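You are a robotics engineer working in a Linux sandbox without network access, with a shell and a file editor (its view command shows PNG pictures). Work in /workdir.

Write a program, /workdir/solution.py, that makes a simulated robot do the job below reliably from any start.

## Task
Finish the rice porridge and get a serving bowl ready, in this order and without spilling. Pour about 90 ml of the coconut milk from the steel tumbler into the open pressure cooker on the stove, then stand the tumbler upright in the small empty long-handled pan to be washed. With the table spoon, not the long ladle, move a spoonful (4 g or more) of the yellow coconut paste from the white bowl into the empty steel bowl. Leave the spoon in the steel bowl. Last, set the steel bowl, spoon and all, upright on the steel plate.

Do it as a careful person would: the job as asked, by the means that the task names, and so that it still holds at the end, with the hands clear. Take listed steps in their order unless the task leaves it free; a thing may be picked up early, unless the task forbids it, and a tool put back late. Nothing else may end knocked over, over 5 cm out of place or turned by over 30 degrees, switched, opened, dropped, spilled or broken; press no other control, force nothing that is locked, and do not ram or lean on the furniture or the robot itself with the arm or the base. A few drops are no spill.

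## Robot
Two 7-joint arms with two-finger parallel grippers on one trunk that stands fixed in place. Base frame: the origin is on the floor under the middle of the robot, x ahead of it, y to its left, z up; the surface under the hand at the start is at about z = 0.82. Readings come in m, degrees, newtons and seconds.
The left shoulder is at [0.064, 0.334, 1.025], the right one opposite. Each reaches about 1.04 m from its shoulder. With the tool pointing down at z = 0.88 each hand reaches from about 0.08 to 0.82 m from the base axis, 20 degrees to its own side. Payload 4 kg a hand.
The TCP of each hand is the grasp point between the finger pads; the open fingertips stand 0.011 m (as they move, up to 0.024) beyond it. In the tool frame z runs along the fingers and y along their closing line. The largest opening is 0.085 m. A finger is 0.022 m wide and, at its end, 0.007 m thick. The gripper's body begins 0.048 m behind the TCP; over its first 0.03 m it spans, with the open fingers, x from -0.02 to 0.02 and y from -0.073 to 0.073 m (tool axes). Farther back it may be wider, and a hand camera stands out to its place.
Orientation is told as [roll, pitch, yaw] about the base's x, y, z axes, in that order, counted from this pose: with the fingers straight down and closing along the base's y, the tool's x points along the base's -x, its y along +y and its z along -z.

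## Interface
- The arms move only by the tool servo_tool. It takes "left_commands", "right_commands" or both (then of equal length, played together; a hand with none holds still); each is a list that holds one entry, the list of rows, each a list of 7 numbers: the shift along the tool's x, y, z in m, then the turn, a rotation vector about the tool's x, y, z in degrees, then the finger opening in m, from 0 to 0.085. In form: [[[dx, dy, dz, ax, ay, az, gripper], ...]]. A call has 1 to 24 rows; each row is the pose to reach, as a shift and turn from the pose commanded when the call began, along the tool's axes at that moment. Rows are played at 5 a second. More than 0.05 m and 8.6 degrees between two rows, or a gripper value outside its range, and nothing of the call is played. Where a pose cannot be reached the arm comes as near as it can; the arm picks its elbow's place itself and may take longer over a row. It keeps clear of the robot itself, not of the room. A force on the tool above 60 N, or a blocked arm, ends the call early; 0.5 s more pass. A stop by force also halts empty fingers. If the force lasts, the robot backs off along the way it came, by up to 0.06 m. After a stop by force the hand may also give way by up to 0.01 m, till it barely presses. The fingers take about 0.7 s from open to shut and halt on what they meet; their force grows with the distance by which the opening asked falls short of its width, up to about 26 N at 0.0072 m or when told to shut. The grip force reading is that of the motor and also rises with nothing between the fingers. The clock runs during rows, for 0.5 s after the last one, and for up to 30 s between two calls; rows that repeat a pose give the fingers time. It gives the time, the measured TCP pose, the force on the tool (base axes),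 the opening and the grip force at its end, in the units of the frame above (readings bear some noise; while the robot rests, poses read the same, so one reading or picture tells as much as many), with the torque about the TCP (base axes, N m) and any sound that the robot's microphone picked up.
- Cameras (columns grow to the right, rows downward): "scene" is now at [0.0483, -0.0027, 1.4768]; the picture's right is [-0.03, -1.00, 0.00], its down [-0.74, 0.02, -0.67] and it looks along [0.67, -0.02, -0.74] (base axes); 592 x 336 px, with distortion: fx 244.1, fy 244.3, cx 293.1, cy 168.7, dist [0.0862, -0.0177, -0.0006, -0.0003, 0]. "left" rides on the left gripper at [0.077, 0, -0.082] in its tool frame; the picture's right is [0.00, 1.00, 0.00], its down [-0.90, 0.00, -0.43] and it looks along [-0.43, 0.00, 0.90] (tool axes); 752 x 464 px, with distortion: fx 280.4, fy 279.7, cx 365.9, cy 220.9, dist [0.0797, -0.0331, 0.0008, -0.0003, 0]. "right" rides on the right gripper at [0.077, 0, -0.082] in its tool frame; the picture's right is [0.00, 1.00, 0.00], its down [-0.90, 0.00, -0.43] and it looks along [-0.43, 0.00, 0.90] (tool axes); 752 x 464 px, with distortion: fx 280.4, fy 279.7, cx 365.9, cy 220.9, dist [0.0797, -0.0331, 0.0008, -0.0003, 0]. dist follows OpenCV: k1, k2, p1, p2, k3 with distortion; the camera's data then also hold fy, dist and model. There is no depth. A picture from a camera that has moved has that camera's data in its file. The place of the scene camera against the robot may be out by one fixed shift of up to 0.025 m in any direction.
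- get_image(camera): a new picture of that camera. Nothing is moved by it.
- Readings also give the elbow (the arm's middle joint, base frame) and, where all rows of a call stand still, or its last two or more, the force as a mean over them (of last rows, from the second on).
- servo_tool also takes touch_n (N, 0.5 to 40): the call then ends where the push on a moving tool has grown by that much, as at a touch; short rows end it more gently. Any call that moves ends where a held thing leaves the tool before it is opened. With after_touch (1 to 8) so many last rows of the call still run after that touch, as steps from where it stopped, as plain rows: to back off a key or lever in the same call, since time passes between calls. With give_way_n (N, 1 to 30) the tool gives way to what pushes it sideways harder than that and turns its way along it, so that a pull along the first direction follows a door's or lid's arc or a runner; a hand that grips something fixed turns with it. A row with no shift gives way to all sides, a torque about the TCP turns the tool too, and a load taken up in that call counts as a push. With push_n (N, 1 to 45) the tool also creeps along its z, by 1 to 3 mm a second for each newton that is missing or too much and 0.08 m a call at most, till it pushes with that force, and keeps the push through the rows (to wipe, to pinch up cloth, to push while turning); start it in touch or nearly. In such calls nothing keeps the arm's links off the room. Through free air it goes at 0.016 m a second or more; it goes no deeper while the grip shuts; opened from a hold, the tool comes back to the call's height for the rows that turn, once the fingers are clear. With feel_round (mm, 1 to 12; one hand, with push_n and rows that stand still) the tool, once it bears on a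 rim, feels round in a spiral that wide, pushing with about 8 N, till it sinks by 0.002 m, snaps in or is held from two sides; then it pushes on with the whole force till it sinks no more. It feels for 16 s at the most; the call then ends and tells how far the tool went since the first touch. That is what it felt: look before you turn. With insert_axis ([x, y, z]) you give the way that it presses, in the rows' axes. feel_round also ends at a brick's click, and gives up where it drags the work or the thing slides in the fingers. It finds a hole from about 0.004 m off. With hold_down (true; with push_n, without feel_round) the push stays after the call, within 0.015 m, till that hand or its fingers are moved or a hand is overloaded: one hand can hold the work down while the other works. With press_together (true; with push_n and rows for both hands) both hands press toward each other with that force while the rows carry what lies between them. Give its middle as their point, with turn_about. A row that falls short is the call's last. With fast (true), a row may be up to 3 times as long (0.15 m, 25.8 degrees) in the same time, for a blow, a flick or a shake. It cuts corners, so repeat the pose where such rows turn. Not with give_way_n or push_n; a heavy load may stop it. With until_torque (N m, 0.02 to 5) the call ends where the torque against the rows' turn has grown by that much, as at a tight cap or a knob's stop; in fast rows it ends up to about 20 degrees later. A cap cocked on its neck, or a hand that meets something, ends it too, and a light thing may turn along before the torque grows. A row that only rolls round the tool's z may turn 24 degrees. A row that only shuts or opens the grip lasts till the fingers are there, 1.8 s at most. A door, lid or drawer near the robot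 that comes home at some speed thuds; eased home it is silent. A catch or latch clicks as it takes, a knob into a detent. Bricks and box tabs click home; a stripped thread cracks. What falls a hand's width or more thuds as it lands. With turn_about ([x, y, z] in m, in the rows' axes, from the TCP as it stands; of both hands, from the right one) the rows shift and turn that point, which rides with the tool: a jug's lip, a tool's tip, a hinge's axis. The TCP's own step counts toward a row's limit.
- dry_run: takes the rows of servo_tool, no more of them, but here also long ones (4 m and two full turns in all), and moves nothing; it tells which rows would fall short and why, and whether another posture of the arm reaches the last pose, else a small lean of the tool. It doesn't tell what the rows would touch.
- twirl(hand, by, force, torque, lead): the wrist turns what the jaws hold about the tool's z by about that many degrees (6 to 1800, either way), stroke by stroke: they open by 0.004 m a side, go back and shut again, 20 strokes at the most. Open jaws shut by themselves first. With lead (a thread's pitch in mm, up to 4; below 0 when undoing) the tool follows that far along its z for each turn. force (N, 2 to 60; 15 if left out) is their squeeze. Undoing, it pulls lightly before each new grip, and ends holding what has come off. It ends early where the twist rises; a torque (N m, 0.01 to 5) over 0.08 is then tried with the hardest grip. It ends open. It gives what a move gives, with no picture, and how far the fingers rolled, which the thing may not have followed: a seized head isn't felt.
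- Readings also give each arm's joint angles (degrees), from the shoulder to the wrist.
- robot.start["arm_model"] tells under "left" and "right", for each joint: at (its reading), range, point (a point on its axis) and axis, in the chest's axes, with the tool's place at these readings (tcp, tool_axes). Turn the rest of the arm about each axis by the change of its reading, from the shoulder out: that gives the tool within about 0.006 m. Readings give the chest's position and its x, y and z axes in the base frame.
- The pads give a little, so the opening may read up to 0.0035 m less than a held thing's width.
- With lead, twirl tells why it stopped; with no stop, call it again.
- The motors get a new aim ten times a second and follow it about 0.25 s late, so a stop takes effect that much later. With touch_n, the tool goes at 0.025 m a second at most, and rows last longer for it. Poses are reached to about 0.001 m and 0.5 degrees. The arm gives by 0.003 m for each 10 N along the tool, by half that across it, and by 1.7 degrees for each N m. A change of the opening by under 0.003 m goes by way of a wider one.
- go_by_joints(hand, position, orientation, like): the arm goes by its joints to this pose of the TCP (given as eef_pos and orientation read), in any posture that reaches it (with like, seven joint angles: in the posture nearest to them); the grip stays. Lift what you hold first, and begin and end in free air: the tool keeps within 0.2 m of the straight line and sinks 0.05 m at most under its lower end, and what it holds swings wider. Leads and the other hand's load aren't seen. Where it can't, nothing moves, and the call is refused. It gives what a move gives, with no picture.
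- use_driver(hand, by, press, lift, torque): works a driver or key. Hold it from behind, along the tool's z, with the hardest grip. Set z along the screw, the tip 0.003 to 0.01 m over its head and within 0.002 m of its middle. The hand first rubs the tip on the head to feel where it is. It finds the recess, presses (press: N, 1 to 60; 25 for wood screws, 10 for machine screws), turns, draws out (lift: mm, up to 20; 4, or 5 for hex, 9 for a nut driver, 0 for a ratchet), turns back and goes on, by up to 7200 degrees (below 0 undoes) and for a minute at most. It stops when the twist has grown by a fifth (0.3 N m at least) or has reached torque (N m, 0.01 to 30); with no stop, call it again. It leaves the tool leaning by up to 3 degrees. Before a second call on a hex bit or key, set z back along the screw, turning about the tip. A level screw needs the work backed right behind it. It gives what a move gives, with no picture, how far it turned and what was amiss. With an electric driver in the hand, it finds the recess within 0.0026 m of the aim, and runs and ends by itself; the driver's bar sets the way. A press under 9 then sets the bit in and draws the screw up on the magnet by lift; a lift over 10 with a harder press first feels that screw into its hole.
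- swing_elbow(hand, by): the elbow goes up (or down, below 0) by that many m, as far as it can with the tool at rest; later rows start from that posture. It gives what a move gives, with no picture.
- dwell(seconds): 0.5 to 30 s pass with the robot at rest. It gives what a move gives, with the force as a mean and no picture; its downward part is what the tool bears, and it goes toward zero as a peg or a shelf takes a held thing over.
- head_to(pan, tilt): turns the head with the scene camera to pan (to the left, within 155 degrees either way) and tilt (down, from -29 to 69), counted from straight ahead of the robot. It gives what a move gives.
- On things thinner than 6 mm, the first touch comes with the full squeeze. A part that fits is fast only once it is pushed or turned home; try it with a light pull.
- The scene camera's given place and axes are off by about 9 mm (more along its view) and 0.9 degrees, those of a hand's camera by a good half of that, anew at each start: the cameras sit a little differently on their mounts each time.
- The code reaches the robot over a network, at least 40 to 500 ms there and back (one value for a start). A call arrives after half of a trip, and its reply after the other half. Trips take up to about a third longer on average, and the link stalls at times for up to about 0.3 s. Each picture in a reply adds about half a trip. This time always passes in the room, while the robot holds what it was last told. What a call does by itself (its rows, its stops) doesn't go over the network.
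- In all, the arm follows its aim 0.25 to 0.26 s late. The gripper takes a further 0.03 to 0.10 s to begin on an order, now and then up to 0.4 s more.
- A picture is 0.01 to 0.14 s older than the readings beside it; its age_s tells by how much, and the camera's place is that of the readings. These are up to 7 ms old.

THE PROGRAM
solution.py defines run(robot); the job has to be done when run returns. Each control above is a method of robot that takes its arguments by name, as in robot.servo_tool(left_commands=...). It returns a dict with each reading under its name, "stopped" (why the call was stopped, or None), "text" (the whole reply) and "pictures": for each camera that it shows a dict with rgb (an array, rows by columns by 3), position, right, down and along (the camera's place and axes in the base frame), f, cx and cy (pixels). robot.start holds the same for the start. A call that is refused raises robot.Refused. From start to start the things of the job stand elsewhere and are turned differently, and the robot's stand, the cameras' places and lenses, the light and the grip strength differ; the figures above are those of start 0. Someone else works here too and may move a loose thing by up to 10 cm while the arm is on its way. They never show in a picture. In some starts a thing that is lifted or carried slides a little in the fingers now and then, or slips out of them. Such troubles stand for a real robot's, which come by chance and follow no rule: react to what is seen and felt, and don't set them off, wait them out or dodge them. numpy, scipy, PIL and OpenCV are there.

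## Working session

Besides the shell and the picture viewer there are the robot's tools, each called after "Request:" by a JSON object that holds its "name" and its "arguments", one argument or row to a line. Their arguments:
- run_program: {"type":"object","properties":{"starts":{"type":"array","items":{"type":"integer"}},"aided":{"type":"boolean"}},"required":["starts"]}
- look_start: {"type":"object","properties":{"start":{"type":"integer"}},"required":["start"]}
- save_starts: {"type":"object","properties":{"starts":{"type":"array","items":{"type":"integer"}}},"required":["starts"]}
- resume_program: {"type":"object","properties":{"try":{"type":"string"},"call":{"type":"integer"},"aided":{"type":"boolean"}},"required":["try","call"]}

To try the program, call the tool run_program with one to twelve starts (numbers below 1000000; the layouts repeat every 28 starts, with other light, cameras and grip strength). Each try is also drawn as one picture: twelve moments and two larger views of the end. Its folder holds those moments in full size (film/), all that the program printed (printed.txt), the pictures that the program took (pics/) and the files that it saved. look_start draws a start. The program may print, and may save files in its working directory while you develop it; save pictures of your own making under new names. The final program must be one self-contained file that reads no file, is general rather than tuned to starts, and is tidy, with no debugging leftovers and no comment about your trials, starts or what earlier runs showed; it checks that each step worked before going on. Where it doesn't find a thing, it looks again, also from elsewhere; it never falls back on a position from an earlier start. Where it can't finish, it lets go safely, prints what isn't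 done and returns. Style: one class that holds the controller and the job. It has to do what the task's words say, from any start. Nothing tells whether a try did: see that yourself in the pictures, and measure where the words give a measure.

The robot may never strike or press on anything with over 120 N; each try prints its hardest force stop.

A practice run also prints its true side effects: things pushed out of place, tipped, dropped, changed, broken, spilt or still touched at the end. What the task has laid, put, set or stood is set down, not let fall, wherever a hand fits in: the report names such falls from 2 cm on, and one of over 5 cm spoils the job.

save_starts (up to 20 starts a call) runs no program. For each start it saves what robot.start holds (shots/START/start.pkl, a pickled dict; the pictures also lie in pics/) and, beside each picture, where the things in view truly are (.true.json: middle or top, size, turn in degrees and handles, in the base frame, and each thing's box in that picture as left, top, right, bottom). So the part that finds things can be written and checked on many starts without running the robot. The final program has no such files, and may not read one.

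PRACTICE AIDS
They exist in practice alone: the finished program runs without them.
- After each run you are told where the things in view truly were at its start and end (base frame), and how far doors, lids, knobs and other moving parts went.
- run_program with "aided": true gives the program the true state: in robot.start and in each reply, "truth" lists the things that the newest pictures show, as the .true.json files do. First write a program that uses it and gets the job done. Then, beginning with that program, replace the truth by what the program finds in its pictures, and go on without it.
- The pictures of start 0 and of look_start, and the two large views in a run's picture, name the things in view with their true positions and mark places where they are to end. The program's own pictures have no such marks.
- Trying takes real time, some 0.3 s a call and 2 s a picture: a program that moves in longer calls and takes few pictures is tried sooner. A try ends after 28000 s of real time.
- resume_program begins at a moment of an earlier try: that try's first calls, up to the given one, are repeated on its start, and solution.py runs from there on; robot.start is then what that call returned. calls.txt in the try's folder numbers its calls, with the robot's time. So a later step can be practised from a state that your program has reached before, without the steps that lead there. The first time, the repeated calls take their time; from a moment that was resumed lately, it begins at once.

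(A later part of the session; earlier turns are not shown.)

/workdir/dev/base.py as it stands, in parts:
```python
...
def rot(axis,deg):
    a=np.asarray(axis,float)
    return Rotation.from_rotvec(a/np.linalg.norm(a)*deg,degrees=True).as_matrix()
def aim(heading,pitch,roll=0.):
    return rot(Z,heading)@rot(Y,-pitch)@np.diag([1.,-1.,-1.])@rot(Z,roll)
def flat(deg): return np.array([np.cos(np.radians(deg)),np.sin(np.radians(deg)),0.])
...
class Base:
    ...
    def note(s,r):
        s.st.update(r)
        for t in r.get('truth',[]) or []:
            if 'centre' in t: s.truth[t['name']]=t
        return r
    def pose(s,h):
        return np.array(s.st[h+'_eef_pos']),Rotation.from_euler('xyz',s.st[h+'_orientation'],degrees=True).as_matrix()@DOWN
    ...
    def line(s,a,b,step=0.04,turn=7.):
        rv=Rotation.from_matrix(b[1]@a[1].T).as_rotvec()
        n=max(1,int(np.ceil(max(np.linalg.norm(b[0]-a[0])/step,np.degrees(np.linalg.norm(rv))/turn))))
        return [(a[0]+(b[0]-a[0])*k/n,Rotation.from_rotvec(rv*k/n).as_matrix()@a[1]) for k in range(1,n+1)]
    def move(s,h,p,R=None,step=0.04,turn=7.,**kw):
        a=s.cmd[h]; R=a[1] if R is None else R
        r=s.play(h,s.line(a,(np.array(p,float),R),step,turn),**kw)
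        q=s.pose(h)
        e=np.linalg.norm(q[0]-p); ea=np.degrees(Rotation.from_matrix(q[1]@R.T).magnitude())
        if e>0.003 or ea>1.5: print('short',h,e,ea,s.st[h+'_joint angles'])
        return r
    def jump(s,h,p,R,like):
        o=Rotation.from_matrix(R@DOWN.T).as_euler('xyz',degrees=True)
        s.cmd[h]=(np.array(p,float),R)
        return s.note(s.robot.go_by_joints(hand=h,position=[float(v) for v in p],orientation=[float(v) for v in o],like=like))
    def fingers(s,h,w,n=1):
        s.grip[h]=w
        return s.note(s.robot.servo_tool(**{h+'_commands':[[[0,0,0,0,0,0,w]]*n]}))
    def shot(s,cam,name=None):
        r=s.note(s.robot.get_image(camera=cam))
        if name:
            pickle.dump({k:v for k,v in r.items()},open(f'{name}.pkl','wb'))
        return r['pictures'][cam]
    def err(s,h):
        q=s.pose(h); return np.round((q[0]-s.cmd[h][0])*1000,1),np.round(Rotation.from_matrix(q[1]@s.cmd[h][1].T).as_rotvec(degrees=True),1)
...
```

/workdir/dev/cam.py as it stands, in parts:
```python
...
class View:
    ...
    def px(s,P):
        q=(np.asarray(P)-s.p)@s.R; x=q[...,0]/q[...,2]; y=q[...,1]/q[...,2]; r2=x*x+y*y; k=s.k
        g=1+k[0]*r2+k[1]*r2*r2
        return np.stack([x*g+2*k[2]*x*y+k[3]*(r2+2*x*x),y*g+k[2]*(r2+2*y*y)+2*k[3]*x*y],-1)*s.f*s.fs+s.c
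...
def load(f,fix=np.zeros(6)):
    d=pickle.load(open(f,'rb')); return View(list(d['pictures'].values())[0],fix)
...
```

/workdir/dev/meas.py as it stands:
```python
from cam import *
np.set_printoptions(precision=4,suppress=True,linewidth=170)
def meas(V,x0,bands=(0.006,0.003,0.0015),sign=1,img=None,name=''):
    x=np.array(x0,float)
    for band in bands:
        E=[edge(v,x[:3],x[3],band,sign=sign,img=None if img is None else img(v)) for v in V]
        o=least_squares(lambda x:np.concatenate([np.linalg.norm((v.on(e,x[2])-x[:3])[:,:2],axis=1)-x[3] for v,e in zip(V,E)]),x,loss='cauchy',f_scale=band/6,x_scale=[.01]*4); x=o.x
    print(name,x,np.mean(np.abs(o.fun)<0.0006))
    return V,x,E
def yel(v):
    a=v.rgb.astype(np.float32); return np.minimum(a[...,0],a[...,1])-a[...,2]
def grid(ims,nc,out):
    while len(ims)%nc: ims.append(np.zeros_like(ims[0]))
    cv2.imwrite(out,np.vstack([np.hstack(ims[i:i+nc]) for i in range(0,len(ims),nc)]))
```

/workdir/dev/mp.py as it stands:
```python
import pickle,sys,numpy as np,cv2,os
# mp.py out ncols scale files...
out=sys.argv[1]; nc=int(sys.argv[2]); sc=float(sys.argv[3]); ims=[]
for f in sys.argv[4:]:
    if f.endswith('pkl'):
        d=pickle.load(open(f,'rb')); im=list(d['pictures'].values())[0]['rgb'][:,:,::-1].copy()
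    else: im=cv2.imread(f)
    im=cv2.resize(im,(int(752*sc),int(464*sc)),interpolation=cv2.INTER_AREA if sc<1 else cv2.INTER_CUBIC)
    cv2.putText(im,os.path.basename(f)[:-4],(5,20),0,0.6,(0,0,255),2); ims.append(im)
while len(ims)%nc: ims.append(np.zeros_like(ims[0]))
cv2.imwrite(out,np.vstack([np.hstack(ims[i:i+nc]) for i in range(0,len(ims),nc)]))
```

View /workdir/out/a.png

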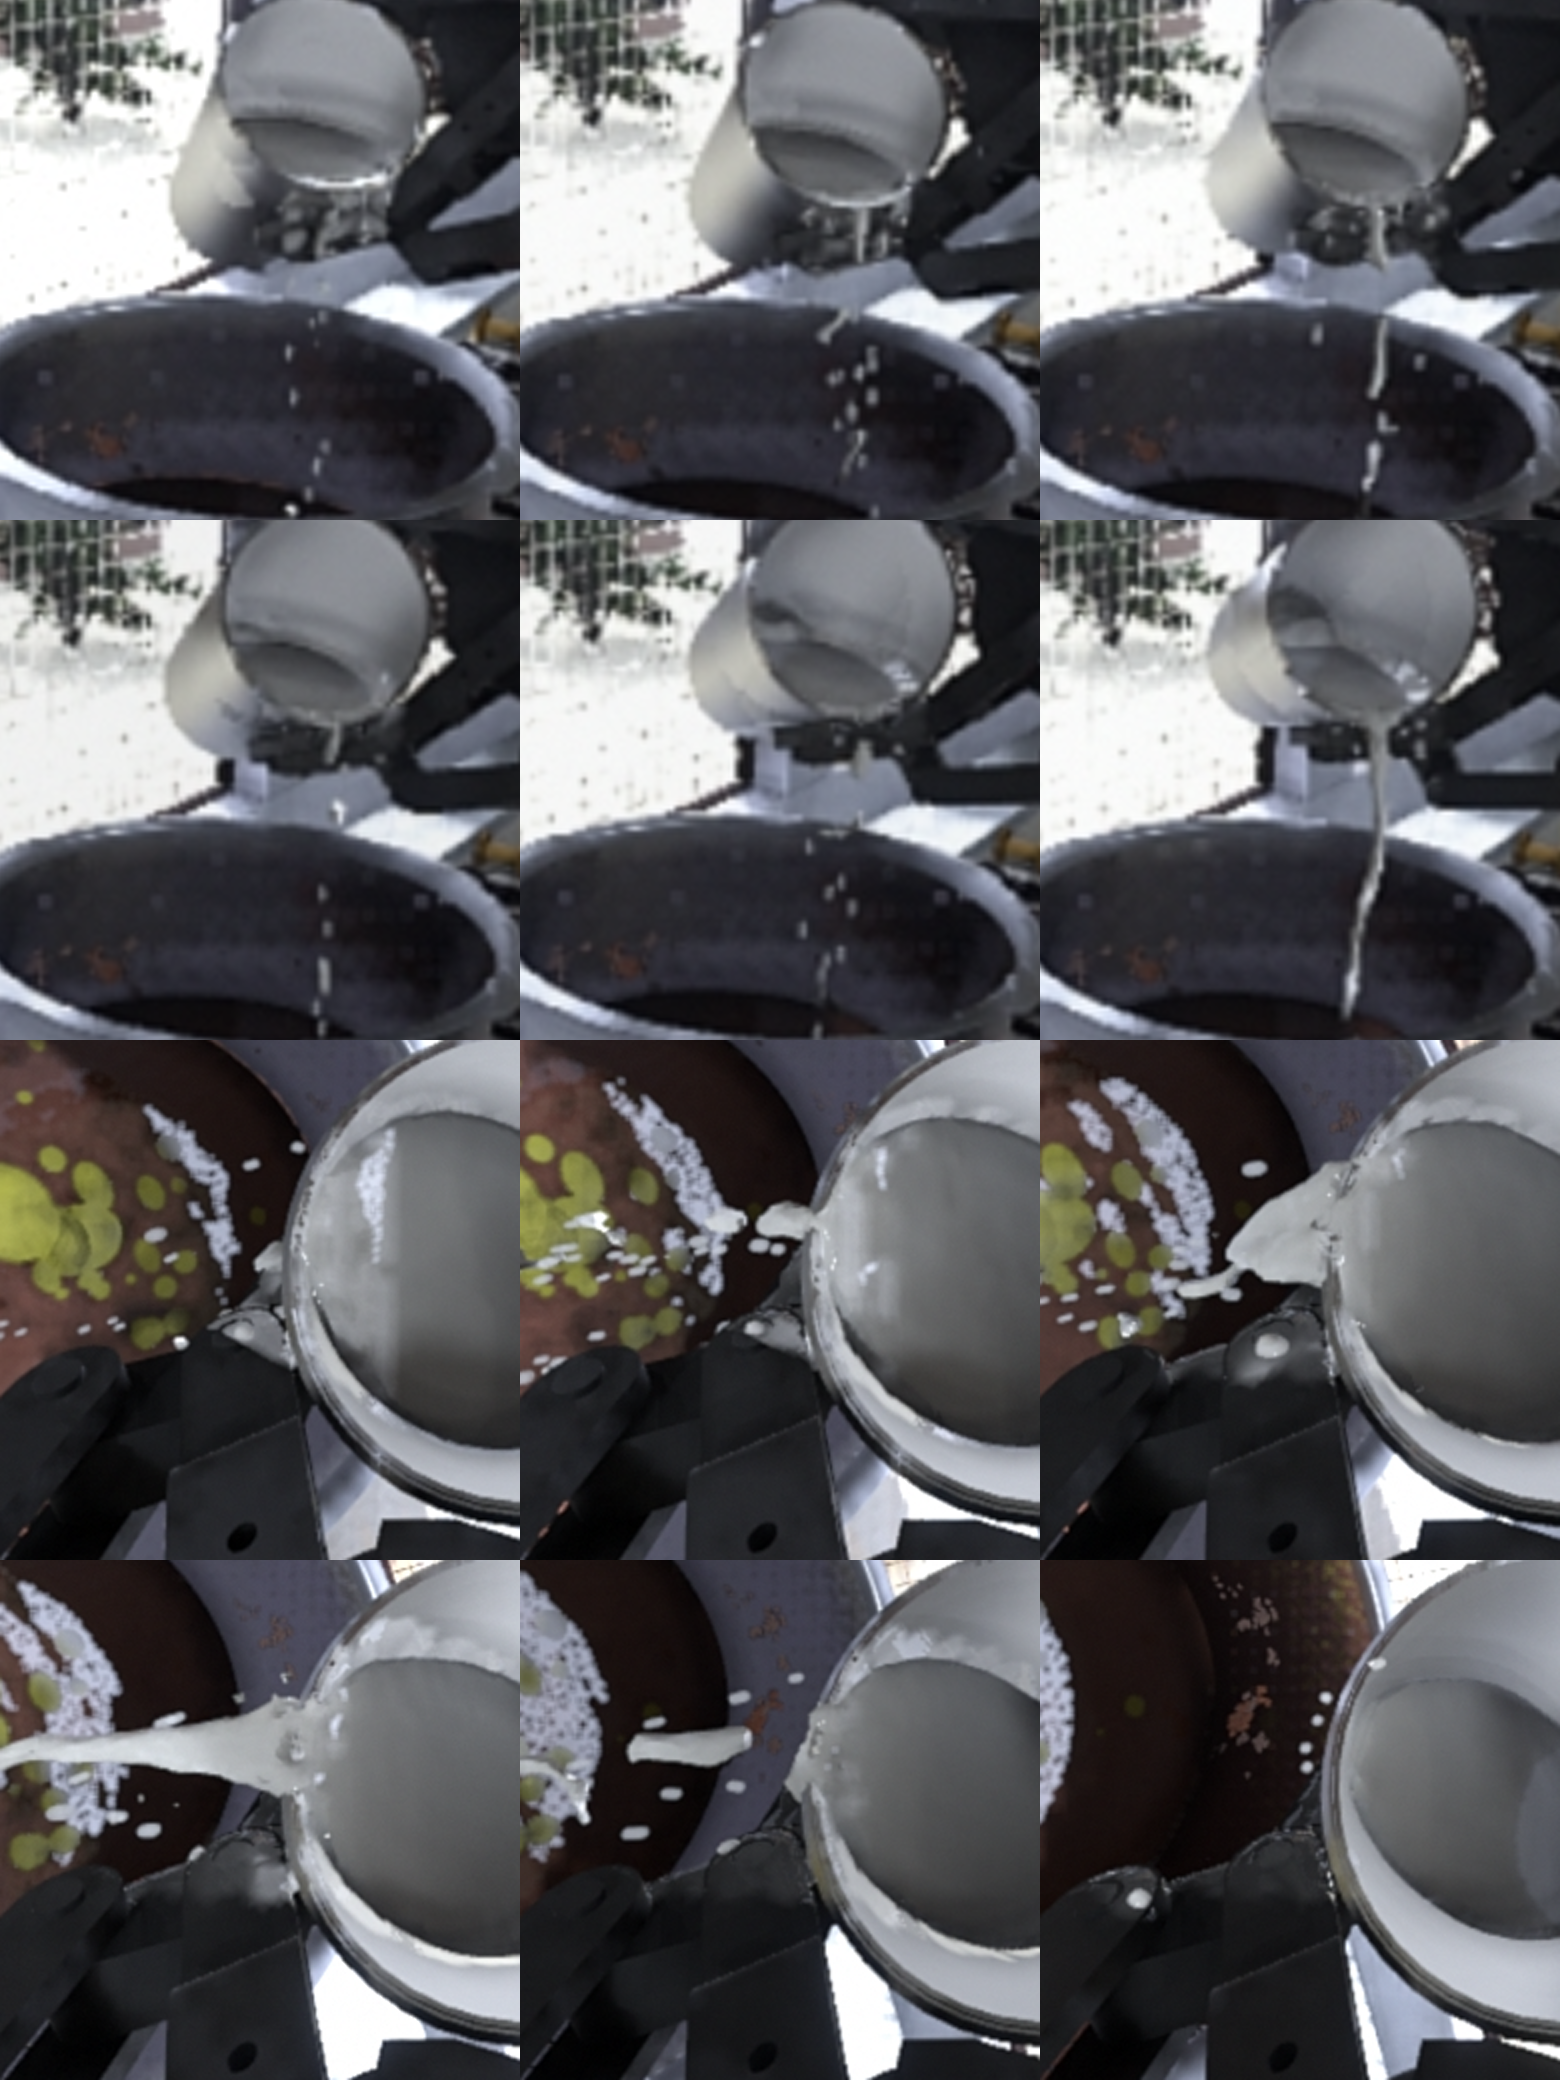

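```bash
cd /workdir; cat > /tmp/t.py <<'E'
import sys; sys.path.insert(0,'/workdir/dev')
from meas import *
R='runs/002_start0/'
def rect(v,c,yaw,z,W=0.12,H=0.035,res=0.0002):
    a=np.arange(-W,W,res); b=np.arange(H,-H,-res); A,B=np.meshgrid(a,b)
    e=np.array([np.cos(np.radians(yaw)),np.sin(np.radians(yaw)),0]); n=np.array([-e[1],e[0],0])
    P=np.array([*c,z])+A[...,None]*e+B[...,None]*n; uv=v.px(P).astype(np.float32)
    im=cv2.remap(v.rgb[:,:,::-1].copy(),uv[...,0],uv[...,1],cv2.INTER_CUBIC)
    for k in range(-12,13): cv2.line(im,(int((k*0.01+W)/res),0),(int((k*0.01+W)/res),20 if k%5 else 50),(0,0,255),1)
    cv2.line(im,(0,int(H/res)),(30,int(H/res)),(0,0,255),1)
    return im
ims=[rect(load(R+n+'.pkl',np.load(f'out/fix0_{h}.npy')),[.293,.108],42,0.828) for h,n in (('left','sp_top'),('left','sp_side'),('right','plate'),('left','wb_side'))]
grid(ims,1,'out/a.png')
E
python3 /tmp/t.py
cat > dev/e4.py <<'E'
def run(robot):
    b=Base(robot)
    b.jump('right',[0.5,-0.33,1.12],aim(0,25),[0,10,0,100,0,50,0])
    b.jump('left',[0.5,0.33,1.12],aim(0,25),[0,10,0,100,0,50,0])
    h='left'; G=25
    def still(): b.note(robot.dwell(seconds=0.6))
    def sp(n,cam=None):
        still(); b.shot(cam or h,n); T=b.truth['spoon']; p,R=b.pose(h)
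        print(n,b.st['time'],T['centre'],T['yaw'],T['tilt'],T['foot_top_z'],R.T@(T['centre']-p),R.T@(T['handles'][0]-p),*b.err(h),b.st['left_gripper_width'],b.st['left_joint angles'])
    for k in range(2):
        T=b.truth['spoon']; hd=T['yaw']; p=np.array(T['centre'])-flat(hd)*0.05; p[2]=0.82
        b.move(h,p+Z*(0.18-0.08*k),aim(hd,G)); sp(f's{k}')
    b.fingers(h,0.035)
    b.move(h,p+Z*0.05,step=0.02); sp('s2')
    r=b.move(h,p+Z*0.01,step=0.004,touch_n=2); print(r['left_eef_pos'],r['left_force'])
    z=r['left_eef_pos'][2]
    b.move(h,p+Z*(z-0.82+0.004)); sp('s3')
    b.fingers(h,0.0); sp('s4'); print(b.st['left_force'])
    b.move(h,p+Z*0.1,step=0.015); sp('s5')
    r=b.note(robot.dwell(seconds=30)); print(r['left_mean force'])
    b.move(h,[0.5,0.1,1.05],aim(0,G)); sp('s6')
    b.move('right',[0.55,-0.08,1.05],aim(90,90)); sp('r0','right')
    b.move('right',[0.55,-0.08,0.99],aim(90,100)); sp('r1','right')
    b.move('right',[0.56,-0.03,1.09],aim(90,60)); sp('r2','right')
    b.move('right',[0.5,-0.33,1.12],aim(0,25))
E
cat dev/base.py dev/e4.py > solution.py
```

```text
(no output)
```

View /workdir/out/a.png

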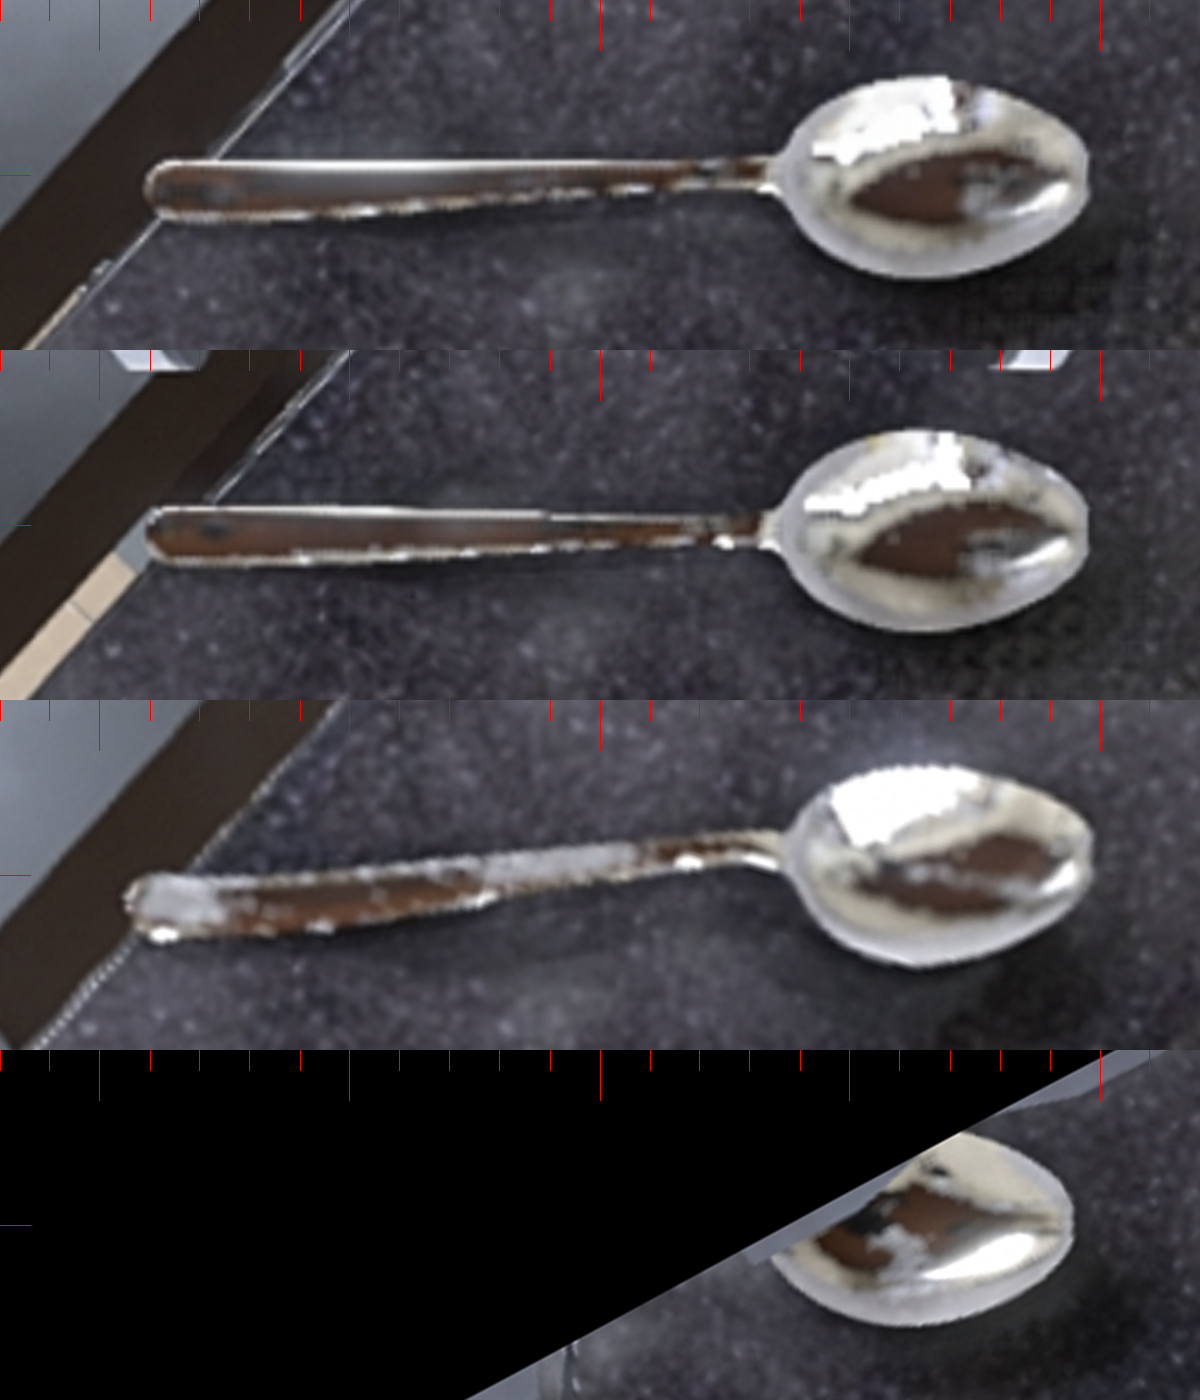

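Request:
{"name": "run_program", "arguments": {
  "starts": [0],
  "aided": true
}}

```text
start 0: the program ran to its end; ended at 86 s after 36 calls; force stops 0; side effects: paste spoon is still touched; picture: runs/005_start0/film.png
truly, at the start (base frame, m): tumbler of coconut milk middle [0.566, -0.1, 0.866], turned -60.0 degrees; pressure cooker middle [0.793, 0.058, 1.003], turned -90.0 degrees; milk pan middle [0.504, -0.397, 0.869], turned -68.0 degrees; spoon middle [0.293, 0.108, 0.829], turned 42.0 degrees; white bowl of coconut paste middle [0.475, 0.13, 0.85], turned -83.0 degrees; steel bowl middle [0.391, 0.43, 0.845], turned -174.0 degrees; steel plate top [0.35, -0.09, 0.821], turned -90.0 degrees; ladle middle [0.318, -0.627, 0.825], turned -89.0 degrees; right burner knob middle [0.666, -0.291, 0.873], turned to 0.0 degrees (shut 0.0, open 180.0); steel plate middle [0.35, -0.09, 0.83], turned -90.0 degrees
truly, at the end (base frame, m): tumbler of coconut milk middle [0.566, -0.1, 0.866], turned -60.0 degrees; pressure cooker middle [0.793, 0.058, 1.003], turned -90.0 degrees; milk pan middle [0.504, -0.397, 0.869], turned -68.0 degrees; spoon middle [0.55, 0.1, 1.026], turned 0.0 degrees; white bowl of coconut paste middle [0.475, 0.13, 0.85], turned -83.0 degrees; steel bowl middle [0.391, 0.43, 0.845], turned -174.0 degrees; steel plate top [0.35, -0.09, 0.821], turned -90.0 degrees; left burner knob middle [0.666, 0.02, 0.873], turned to 0.0 degrees (shut 0.0, open 180.0); right burner knob middle [0.666, -0.291, 0.873], turned to 0.0 degrees (shut 0.0, open 180.0); steel plate middle [0.35, -0.09, 0.83], turned -90.0 degrees; lighter button middle [0.717, -0.132, 0.916], slid to -0.0 (shut 0.0, open 0.014); pressure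 weight middle [0.735, 0.265, 0.837], turned -90.0 degrees; left burner head middle [0.844, 0.05, 0.914], turned -90.0 degrees; left pan support middle [0.844, 0.05, 0.919], turned -90.0 degrees; gas lighter middle [0.805, -0.139, 0.915], turned -94.0 degrees; right burner head middle [0.843, -0.321, 0.914], turned -90.0 degrees
truly, parts that move: right burner knob turns from 0 (shut) to 180 (open) degrees: 0 at the start, 0 to 0 on the way, 0 at the end; lighter button slides from 0 (shut) to 14 (open) mm: -0 at the start, -0 to -0 on the way, -0 at the end; left burner knob turns from 0 (shut) to 180 (open) degrees: 0 at the start, 0 to 0 on the way, 0 at the end; right pot cupboard door turns from 0 (shut) to 108 (open) degrees: 0 at the start, 0 to 0 on the way, 0 at the end
s0 21.9 [0.293, 0.108, 0.829] 42.0 0 [0.82, 0.838] [-0.0264 -0.0003  0.1756] [-0.0505  0.0005  0.1654] [-0.3 -0.4 -0.8] [ 0.1 -0.1 -0.2] 0.0852 [55.9, 13.0, -21.8, 107.8, 27.4, 75.2, -130.2]
s1 24.4 [0.293, 0.108, 0.829] 42.0 0 [0.82, 0.838] [ 0.0055 -0.0005  0.1036] [-0.0186  0.0002  0.0934] [1.1 0.5 0.5] [ 0.1 -0.1 -0.2] 0.0852 [57.9, 20.2, -20.2, 115.9, 32.4, 62.6, -139.2]
s2 28.1 [0.293, 0.108, 0.829] 42.0 0 [0.82, 0.838] [0.0288 0.0001 0.0576] [0.0046 0.0008 0.0475] [-0.5 -0.1 -1. ] [ 0.1 -0.1 -0.2] 0.035 [60.3, 26.2, -18.0, 119.7, 37.1, 54.8, -146.3]
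resync 0.015438379672595181 0.22360677504510712 
stopped in row 9 (left hand): the force on the tool changed by as much as was asked; the commanded pose now lies on the row's line, as far along as the tool got
short left 0.015438379672595181 0.22360677504510712 [61.4, 29.3, -16.4, 121.0, 39.6, 51.2, -149.3]
[0.2569, 0.0748, 0.8454] [-0.9, 0.4, 0.8]
s3 32.5 [0.293, 0.108, 0.829] 42.0 0 [0.82, 0.838] [0.0371 0.0007 0.0395] [0.013  0.0014 0.0293] [-0.8  0.4 -0.4] [0. 0. 0.] 0.035 [61.5, 28.7, -16.6, 121.0, 39.1, 51.8, -149.1]
s4 35.0 [0.293, 0.108, 0.829] 41.0 2 [0.819, 0.838] [0.0371 0.0007 0.0396] [ 0.0129 -0.      0.0294] [-0.8  0.4 -0.3] [0. 0. 0.] 0.0111 [61.5, 28.7, -16.6, 121.0, 39.1, 51.8, -149.1]
[-0.1, 0.2, 0.1]
s5 37.9 [0.292, 0.108, 0.898] 41.0 2 [0.888, 0.907] [0.0374 0.0004 0.0396] [0.0126 0.0004 0.0292] [-1.8 -0.  -1.9] [-0.1  0.1  0. ] 0.0111 [59.2, 20.2, -19.1, 116.1, 32.1, 62.2, -139.4]
[-0.04, 0.05, -0.37]
s6 71.9 [0.55, 0.1, 1.026] 0.0 2 [1.016, 1.037] [0.0368 0.0004 0.0405] [0.0132 0.0003 0.0296] [-0.4  0.4 -2.7] [-0.3  0.2  0.1] 0.0111 [-3.1, 19.6, -52.9, 96.4, 39.3, 58.7, -63.0]
r0 77.3 [0.55, 0.1, 1.026] 0.0 2 [1.015, 1.037] [0.0368 0.0004 0.0406] [0.0132 0.0003 0.0297] [-0.4  0.4 -2.6] [-0.3  0.2  0.1] 0.0111 [-3.1, 19.6, -52.8, 96.4, 39.3, 58.7, -63.0]
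r1 79.6 [0.55, 0.1, 1.026] 0.0 2 [1.015, 1.037] [0.0368 0.0004 0.0406] [0.0132 0.0003 0.0297] [-0.4  0.4 -2.6] [-0.3  0.2  0.1] 0.0111 [-3.1, 19.6, -52.8, 96.4, 39.3, 58.7, -63.0]
r2 82.7 [0.55, 0.1, 1.026] 0.0 2 [1.015, 1.037] [0.0368 0.0004 0.0406] [0.0132 0.0003 0.0297] [-0.4  0.4 -2.6] [-0.3  0.2  0.1] 0.0111 [-3.1, 19.6, -52.8, 96.4, 39.3, 58.7, -63.0]
```

```bash
cd /workdir; R=runs/005_start0; python3 dev/mp.py out/a.png 2 1 $R/{s2,s4,s6,r0,r1,r2}.pkl
```

```text
(no output)
```

View /workdir/out/a.png

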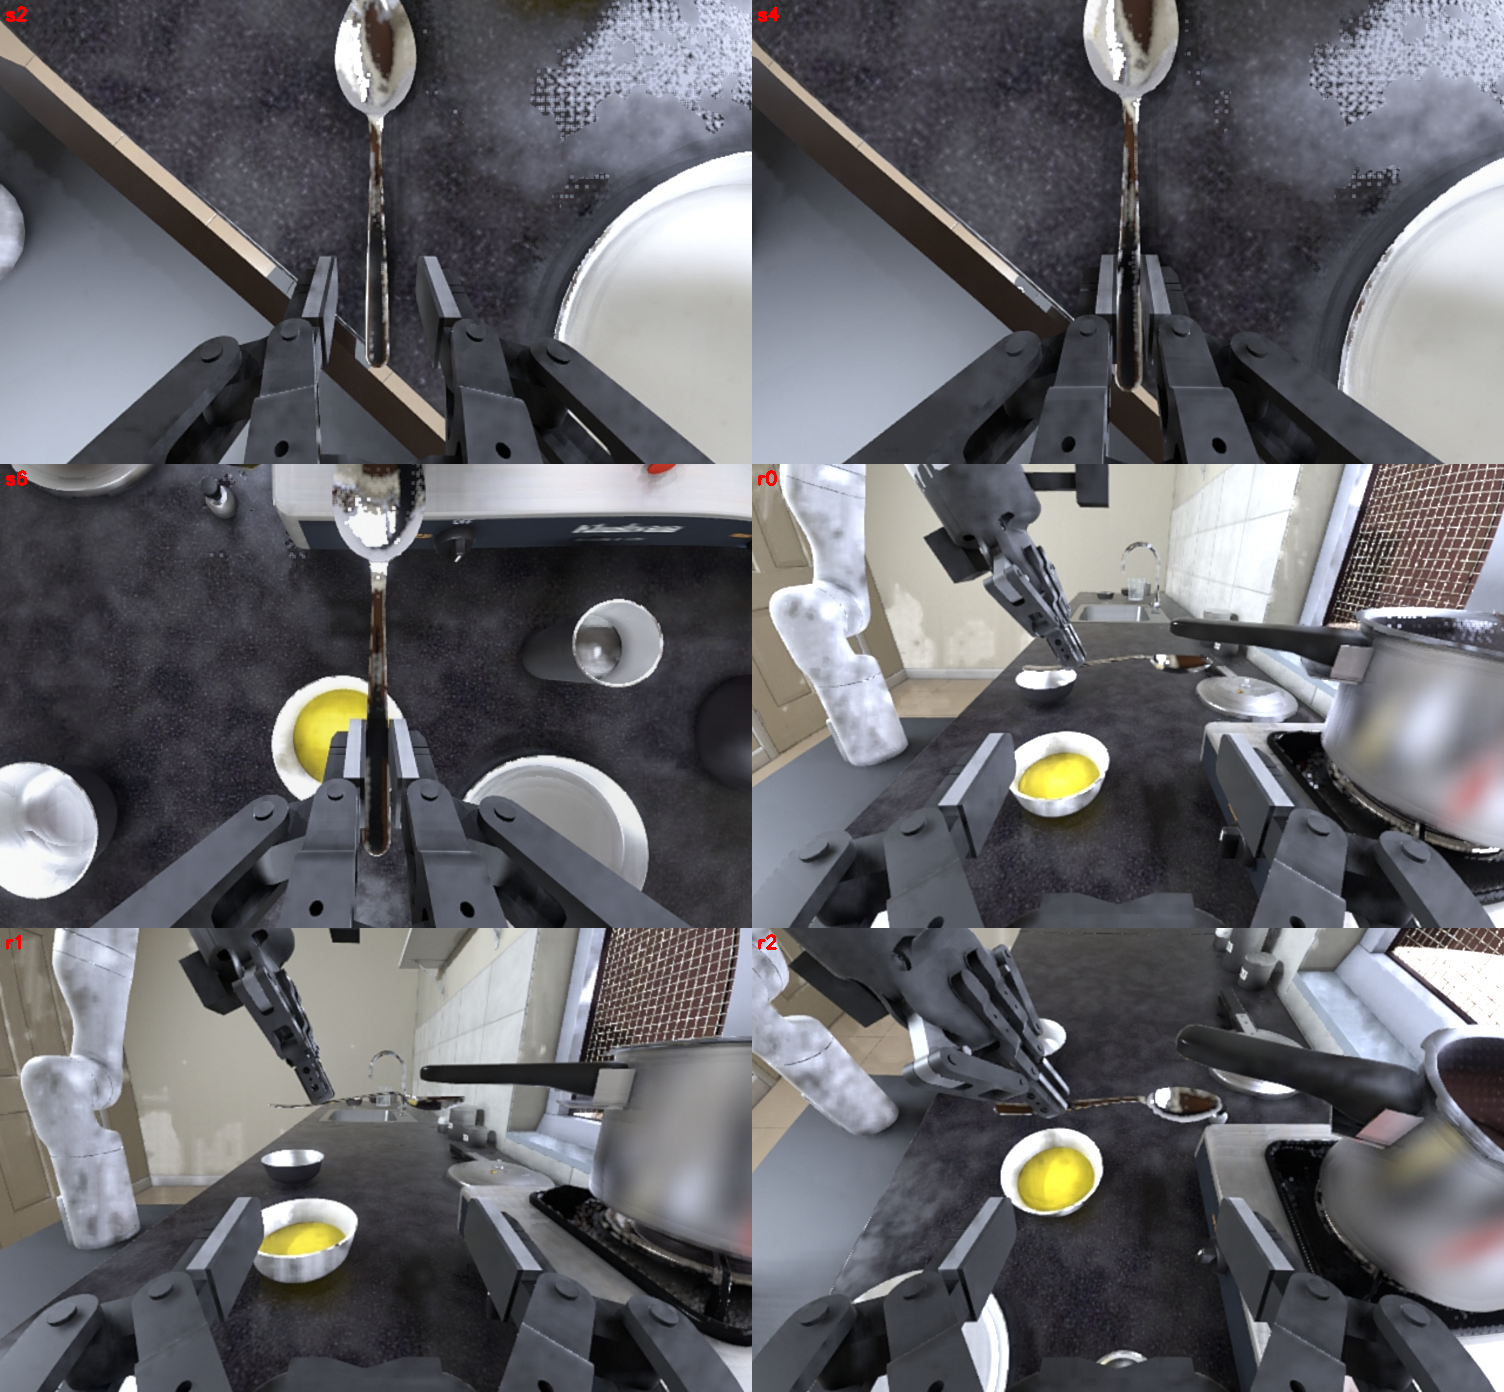

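```bash
cd /workdir; cat > /tmp/t.py <<'E'
import sys; sys.path.insert(0,'/workdir/dev')
from meas import *
from base import aim
R='runs/005_start0/'
def rect(v,o,e,n,xr,yr,res):
    a=np.arange(*xr,res); b=np.arange(yr[1],yr[0],-res); A,B=np.meshgrid(a,b)
    P=np.array(o)+A[...,None]*e+B[...,None]*n; uv=v.px(P).astype(np.float32)
    im=cv2.remap(v.rgb[:,:,::-1].copy(),uv[...,0],uv[...,1],cv2.INTER_CUBIC)
    im=(255*(im/255.)**0.7).astype(np.uint8)
    for i in range(-30,30):
        for j in range(-30,30): cv2.circle(im,(int((i*0.01-xr[0])/res),int((yr[1]-j*0.01)/res)),3 if i%5==0 and j%5==0 else 1,(0,255,0) if i==0 and j==0 else (0,0,255),-1)
    return im
fx=np.load('out/fix0_right.npy'); X,Y,Z=np.eye(3)
ims=[rect(load(R+n+'.pkl',fx),[0.55,0.1,1.026],X,Z,(-0.12,0.12),(-0.02,0.03),0.0002) for n in('r0','r1')]
v=load(R+'r0.pkl',fx); d=pickle.load(open(R+'r0.pkl','rb')); print(d.keys())
T=aim(0,25)
ims.append(rect(v,[0.4996,0.1004,1.0474],-T[:,2],T[:,0],(-0.04,0.2),(-0.08,0.12),0.0002))
cv2.imwrite('out/a.png',np.vstack([i[:,:1200] for i in ims]))
E
python3 /tmp/t.py
```

```text
dict_keys(['stopped', 'text', 'taken', 'truth', 'pictures'])
```

View /workdir/out/a.png

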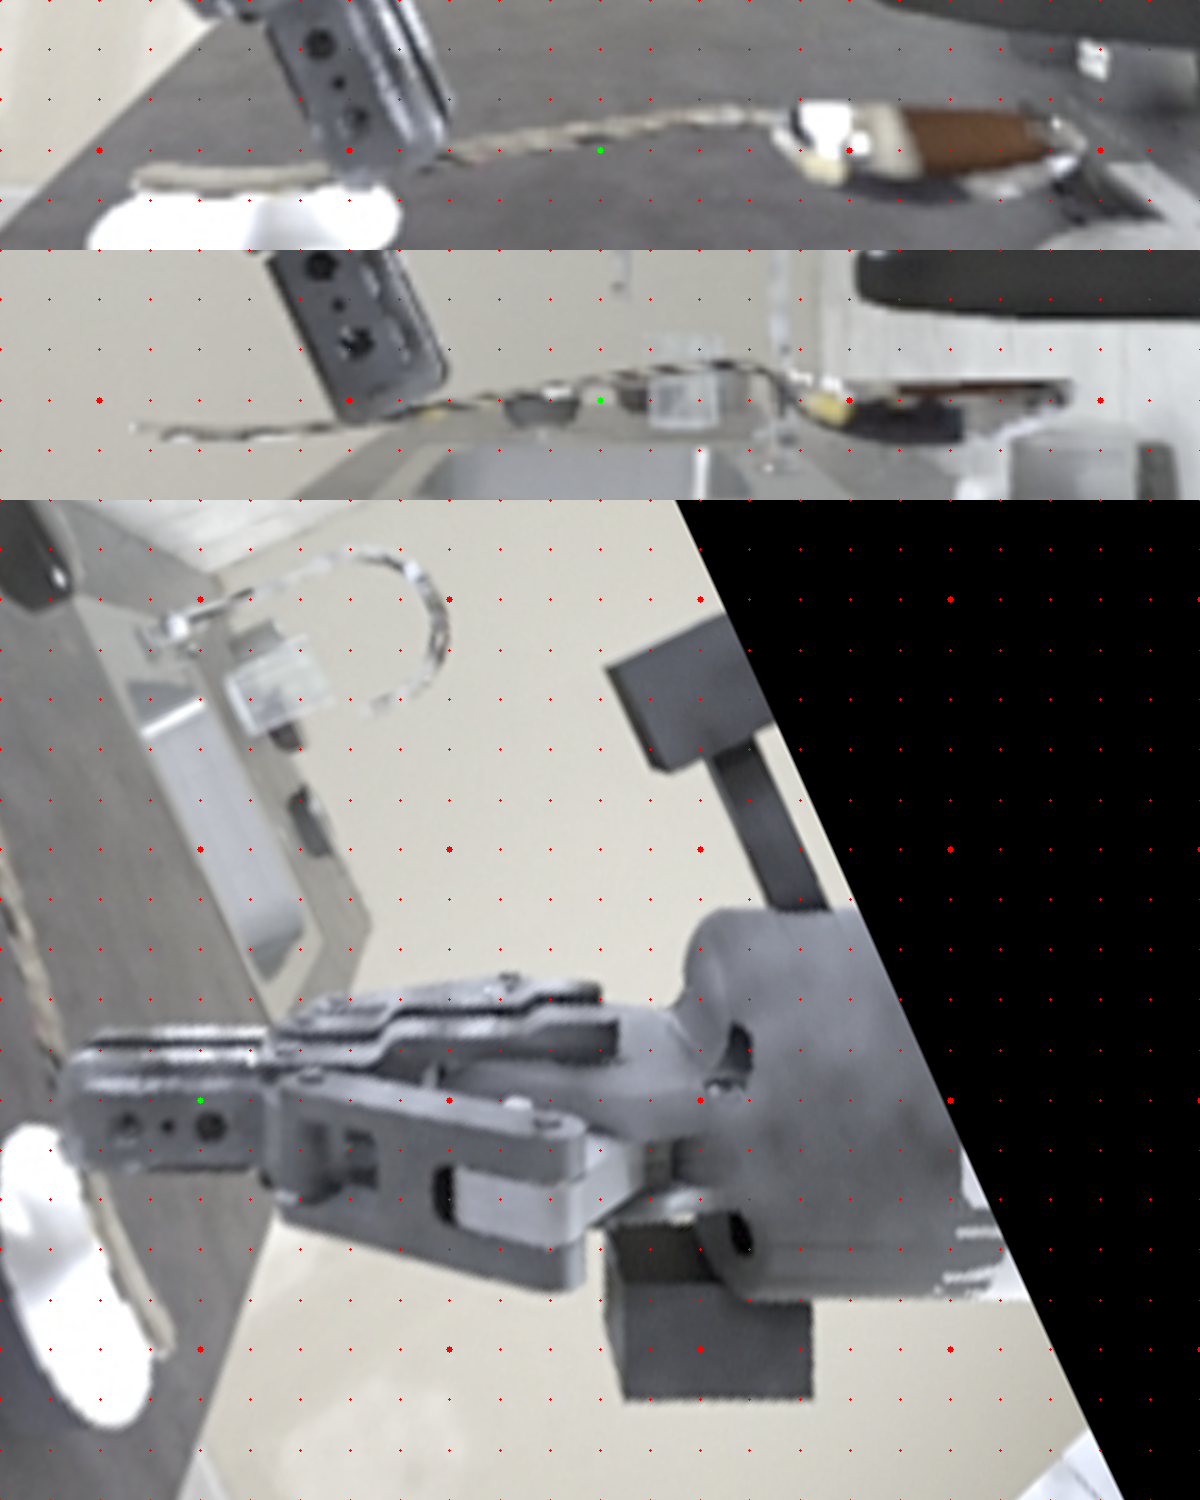

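```bash
cd /workdir; cat > dev/e5.py <<'E'
def run(robot):
    b=Base(robot)
    b.jump('right',[0.5,-0.33,1.12],aim(0,25),[0,10,0,100,0,50,0])
    b.jump('left',[0.5,0.33,1.12],aim(0,25),[0,10,0,100,0,50,0])
    h='left'; G=25
    def still(): b.note(robot.dwell(seconds=0.6))
    def sp(n,*cams):
        still()
        for c in cams or [h]: b.shot(c,n+c[0])
        T=b.truth['spoon']; p,R=b.pose(h)
        print(n,b.st['time'],T['centre'],T['yaw'],T['tilt'],R.T@(T['centre']-p),b.st['left_gripper_width'],b.st['left_force'],b.st['left_joint angles'])
    def weigh(n):
        print('  W',n,np.mean([b.note(robot.dwell(seconds=30))['left_mean force'] for _ in range(2)],0))
    for k in range(2):
        T=b.truth['spoon']; hd=T['yaw']; p=np.array(T['centre'])-flat(hd)*0.044; p[2]=0.82
        b.move(h,p+Z*(0.18-0.08*k),aim(hd,G)); sp(f's{k}')
    b.fingers(h,0.022)
    b.move(h,p+Z*0.04,step=0.02)
    r=b.move(h,p+Z*0.01,step=0.003,touch_n=2); print(r['left_eef_pos'],r['left_force'])
    z=r['left_eef_pos'][2]
    b.move(h,p+Z*(z-0.82+0.001)); sp('s3')
    b.fingers(h,0.0); sp('s4')
    pg,Rg=b.pose(h); tip=Rg.T@(np.array(T['centre'])+flat(hd)*0.094+Z*0.005-pg); print('tip',tip)
    b.move(h,p+Z*0.15,step=0.015); sp('s5'); weigh('spoon')
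    w=b.T('white'); hd=-10; f=flat(hd)
    def P(c,x,z,a,roll=0):
        R=rot(f,roll)@aim(hd,G-a); return np.array([c[0],c[1],z])+f*x-R@tip,R
    def go(*a,step=0.005,turn=2.5,**kw): return b.move(h,*P(*a),step=step,turn=turn,**kw)
    go(w,-0.0,0.93,35,step=0.02,turn=5)
    b.move('right',[w[0]+0.02,w[1]-0.14,0.99],aim(85,50))
    sp('t0','left','right')
    go(w,-0.005,0.855,38); sp('t1','left','right')
    go(w,0.005,0.833,36,step=0.003,touch_n=1.5); sp('t2','left','right')
    go(w,0.035,0.836,26,step=0.003,touch_n=2); sp('t3','left','right')
    go(w,0.045,0.860,14,step=0.003); sp('t4','left','right')
    go(w,0.040,0.895,0,step=0.003); sp('t5','left','right'); weigh('loaded'); sp('t6','left','right')
    b.move('right',[0.5,-0.2,1.1],aim(20,25))
    s=b.T('steel bowl'); go(w,0.04,0.93,0); hd=45; f=flat(hd)
    go(s,0.03,0.93,0,step=0.015,turn=3); sp('u0')
    b.move('right',[0.50,0.27,1.03],aim(110,60)); s=b.T('steel bowl')
    go(s,0.02,0.87,15); sp('u1','left','right')
    for i,a in enumerate((30,45,60,75)):
        go(s,0.01,0.85,a); b.note(robot.dwell(seconds=3)); sp(f'u{i+2}','left','right')
    go(s,0.03,0.93,0); weigh('after'); sp('u6','left','right')
E
cat dev/base.py dev/e5.py > solution.py
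```

```text
(no output)
```

Request:
{"name": "run_program", "arguments": {
  "starts": [0],
  "aided": true
}}

```text
start 0: the program ran to its end; ended at 305 s after 89 calls; force stops 0; side effects: paste spoon is still touched; picture: runs/006_start0/film.png
truly, at the start (base frame, m): tumbler of coconut milk middle [0.566, -0.1, 0.866], turned -60.0 degrees; pressure cooker middle [0.793, 0.058, 1.003], turned -90.0 degrees; milk pan middle [0.504, -0.397, 0.869], turned -68.0 degrees; spoon middle [0.293, 0.108, 0.829], turned 42.0 degrees; white bowl of coconut paste middle [0.475, 0.13, 0.85], turned -83.0 degrees; steel bowl middle [0.391, 0.43, 0.845], turned -174.0 degrees; steel plate top [0.35, -0.09, 0.821], turned -90.0 degrees; ladle middle [0.318, -0.627, 0.825], turned -89.0 degrees; right burner knob middle [0.666, -0.291, 0.873], turned to 0.0 degrees (shut 0.0, open 180.0); steel plate middle [0.35, -0.09, 0.83], turned -90.0 degrees
truly, at the end (base frame, m): tumbler of coconut milk middle [0.566, -0.1, 0.866], turned -60.0 degrees; pressure cooker middle [0.793, 0.058, 1.003], turned -90.0 degrees; milk pan middle [0.504, -0.397, 0.869], turned -68.0 degrees; spoon middle [0.345, 0.387, 0.921], turned 45.0 degrees; white bowl of coconut paste middle [0.475, 0.13, 0.85], turned -83.0 degrees; steel bowl middle [0.391, 0.43, 0.845], turned -174.0 degrees; steel plate top [0.35, -0.09, 0.821], turned -90.0 degrees; pressure weight middle [0.735, 0.265, 0.837], turned -90.0 degrees; left burner knob middle [0.666, 0.02, 0.873], turned to 0.0 degrees (shut 0.0, open 180.0); left pan support middle [0.844, 0.05, 0.919], turned -90.0 degrees; steel plate middle [0.35, -0.09, 0.83], turned -90.0 degrees
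truly, parts that move: right burner knob turns from 0 (shut) to 180 (open) degrees: 0 at the start, 0 to 0 on the way, 0 at the end; lighter button slides from 0 (shut) to 14 (open) mm: -0 at the start, -0 to -0 on the way, -0 at the end; left burner knob turns from 0 (shut) to 180 (open) degrees: 0 at the start, 0 to 0 on the way, 0 at the end; right pot cupboard door turns from 0 (shut) to 108 (open) degrees: 0 at the start, 0 to 0 on the way, 0 at the end
, 0.5, -0.2] [58.1, 14.8, -18.7, 111.6, 28.2, 69.6, -132.3]
  W spoon [ 0.01   0.015 -0.44 ]
t0 107.4 [0.393, 0.144, 0.98] -11.0 36 [0.0322 0.0002 0.0359] 0.0107 [0.5, 0.1, -0.1] [17.5, 16.0, -13.4, 93.9, 0.3, 79.8, -20.6]
short left 0.0032275310271550253 0.33631502542959907 [17.3, 22.4, -13.0, 99.8, 0.4, 70.4, -19.9]
t1 112.2 [0.391, 0.145, 0.907] -11.0 39 [0.0322 0.0001 0.0359] 0.0107 [0.1, -0.2, 0.4] [17.3, 22.3, -13.0, 99.8, 0.4, 70.4, -19.9]
t2 116.1 [0.399, 0.143, 0.884] -10.0 37 [0.032  0.0003 0.0366] 0.0107 [-0.4, 0.2, 1.0] [18.1, 23.7, -12.6, 102.2, 1.6, 65.0, -20.8]
resync 0.0065724664171289355 1.407335191776449 
stopped in row 8 (left hand): the force on the tool changed by as much as was asked; the commanded pose now lies on the row's line, as far along as the tool got
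short left 0.0065724664171289355 1.4073351917764496 [19.6, 20.7, -12.0, 108.7, 4.3, 53.2, -23.4]
t3 119.8 [0.418, 0.139, 0.875] -10.0 28 [0.0325 0.0005 0.0359] 0.0107 [0.7, 0.0, 0.3] [19.6, 20.8, -12.0, 108.8, 4.3, 53.2, -23.4]
t4 123.1 [0.428, 0.141, 0.876] -11.0 14 [0.0329 0.0001 0.0355] 0.0107 [0.3, -0.1, -1.0] [23.9, 14.3, -9.7, 121.7, 11.5, 34.4, -31.8]
t5 126.4 [0.422, 0.142, 0.889] -10.0 2 [0.0326 0.0004 0.0353] 0.0107 [0.1, 0.3, -0.3] [41.7, 8.1, 2.5, 135.9, 41.4, 17.8, -67.0]
  W loaded [-0.035 -0.005 -0.46 ]
t6 189.1 [0.422, 0.142, 0.888] -10.0 2 [0.0321 0.0004 0.0363] 0.0107 [-0.7, -0.2, -0.8] [41.7, 8.1, 2.5, 135.9, 41.4, 17.8, -67.0]
u0 199.9 [0.345, 0.386, 0.923] 45.0 2 [ 0.0322 -0.0001  0.0364] 0.0107 [0.5, -0.4, 0.0] [27.8, -7.3, 4.5, 141.8, 37.5, 41.5, -95.8]
short right 0.003386738844375291 0.47822752979035626 [24.7, 55.1, -21.9, 53.9, -45.3, 62.6, 93.5]
u1 206.7 [0.341, 0.379, 0.887] 45.0 16 [0.0326 0.0002 0.037 ] 0.0107 [-0.7, 0.0, -1.1] [23.7, -1.6, 19.4, 136.9, 13.3, 38.4, -59.1]
u2 213.5 [0.338, 0.379, 0.891] 45.0 31 [ 0.0324 -0.0002  0.0365] 0.0107 [-0.9, 0.4, -0.7] [15.1, 5.4, 27.2, 125.9, -6.3, 53.4, -28.8]
u3 220.7 [0.349, 0.388, 0.91] 44.0 46 [0.0319 0.0002 0.0373] 0.0107 [0.2, -0.4, -1.2] [6.4, 17.0, 32.7, 110.6, -16.0, 74.9, -11.2]
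u4 227.9 [0.36, 0.4, 0.927] 44.0 61 [0.032  0.0003 0.037 ] 0.0107 [0.1, -0.1, -1.1] [-3.9, 29.8, 31.4, 95.1, -20.1, 94.9, -3.6]
u5 235.2 [0.375, 0.416, 0.938] 43.0 76 [0.0322 0.0004 0.0367] 0.0107 [-0.9, 0.6, -0.1] [-12.5, 43.2, 28.6, 79.0, -22.3, 113.1, -0.4]
  W after [ 0.     0.005 -0.455]
u6 305.1 [0.345, 0.387, 0.921] 45.0 3 [ 0.0316 -0.0005  0.0372] 0.0107 [0.2, 0.4, -0.9] [26.5, -7.0, 4.1, 141.5, 36.8, 41.3, -94.6]
```

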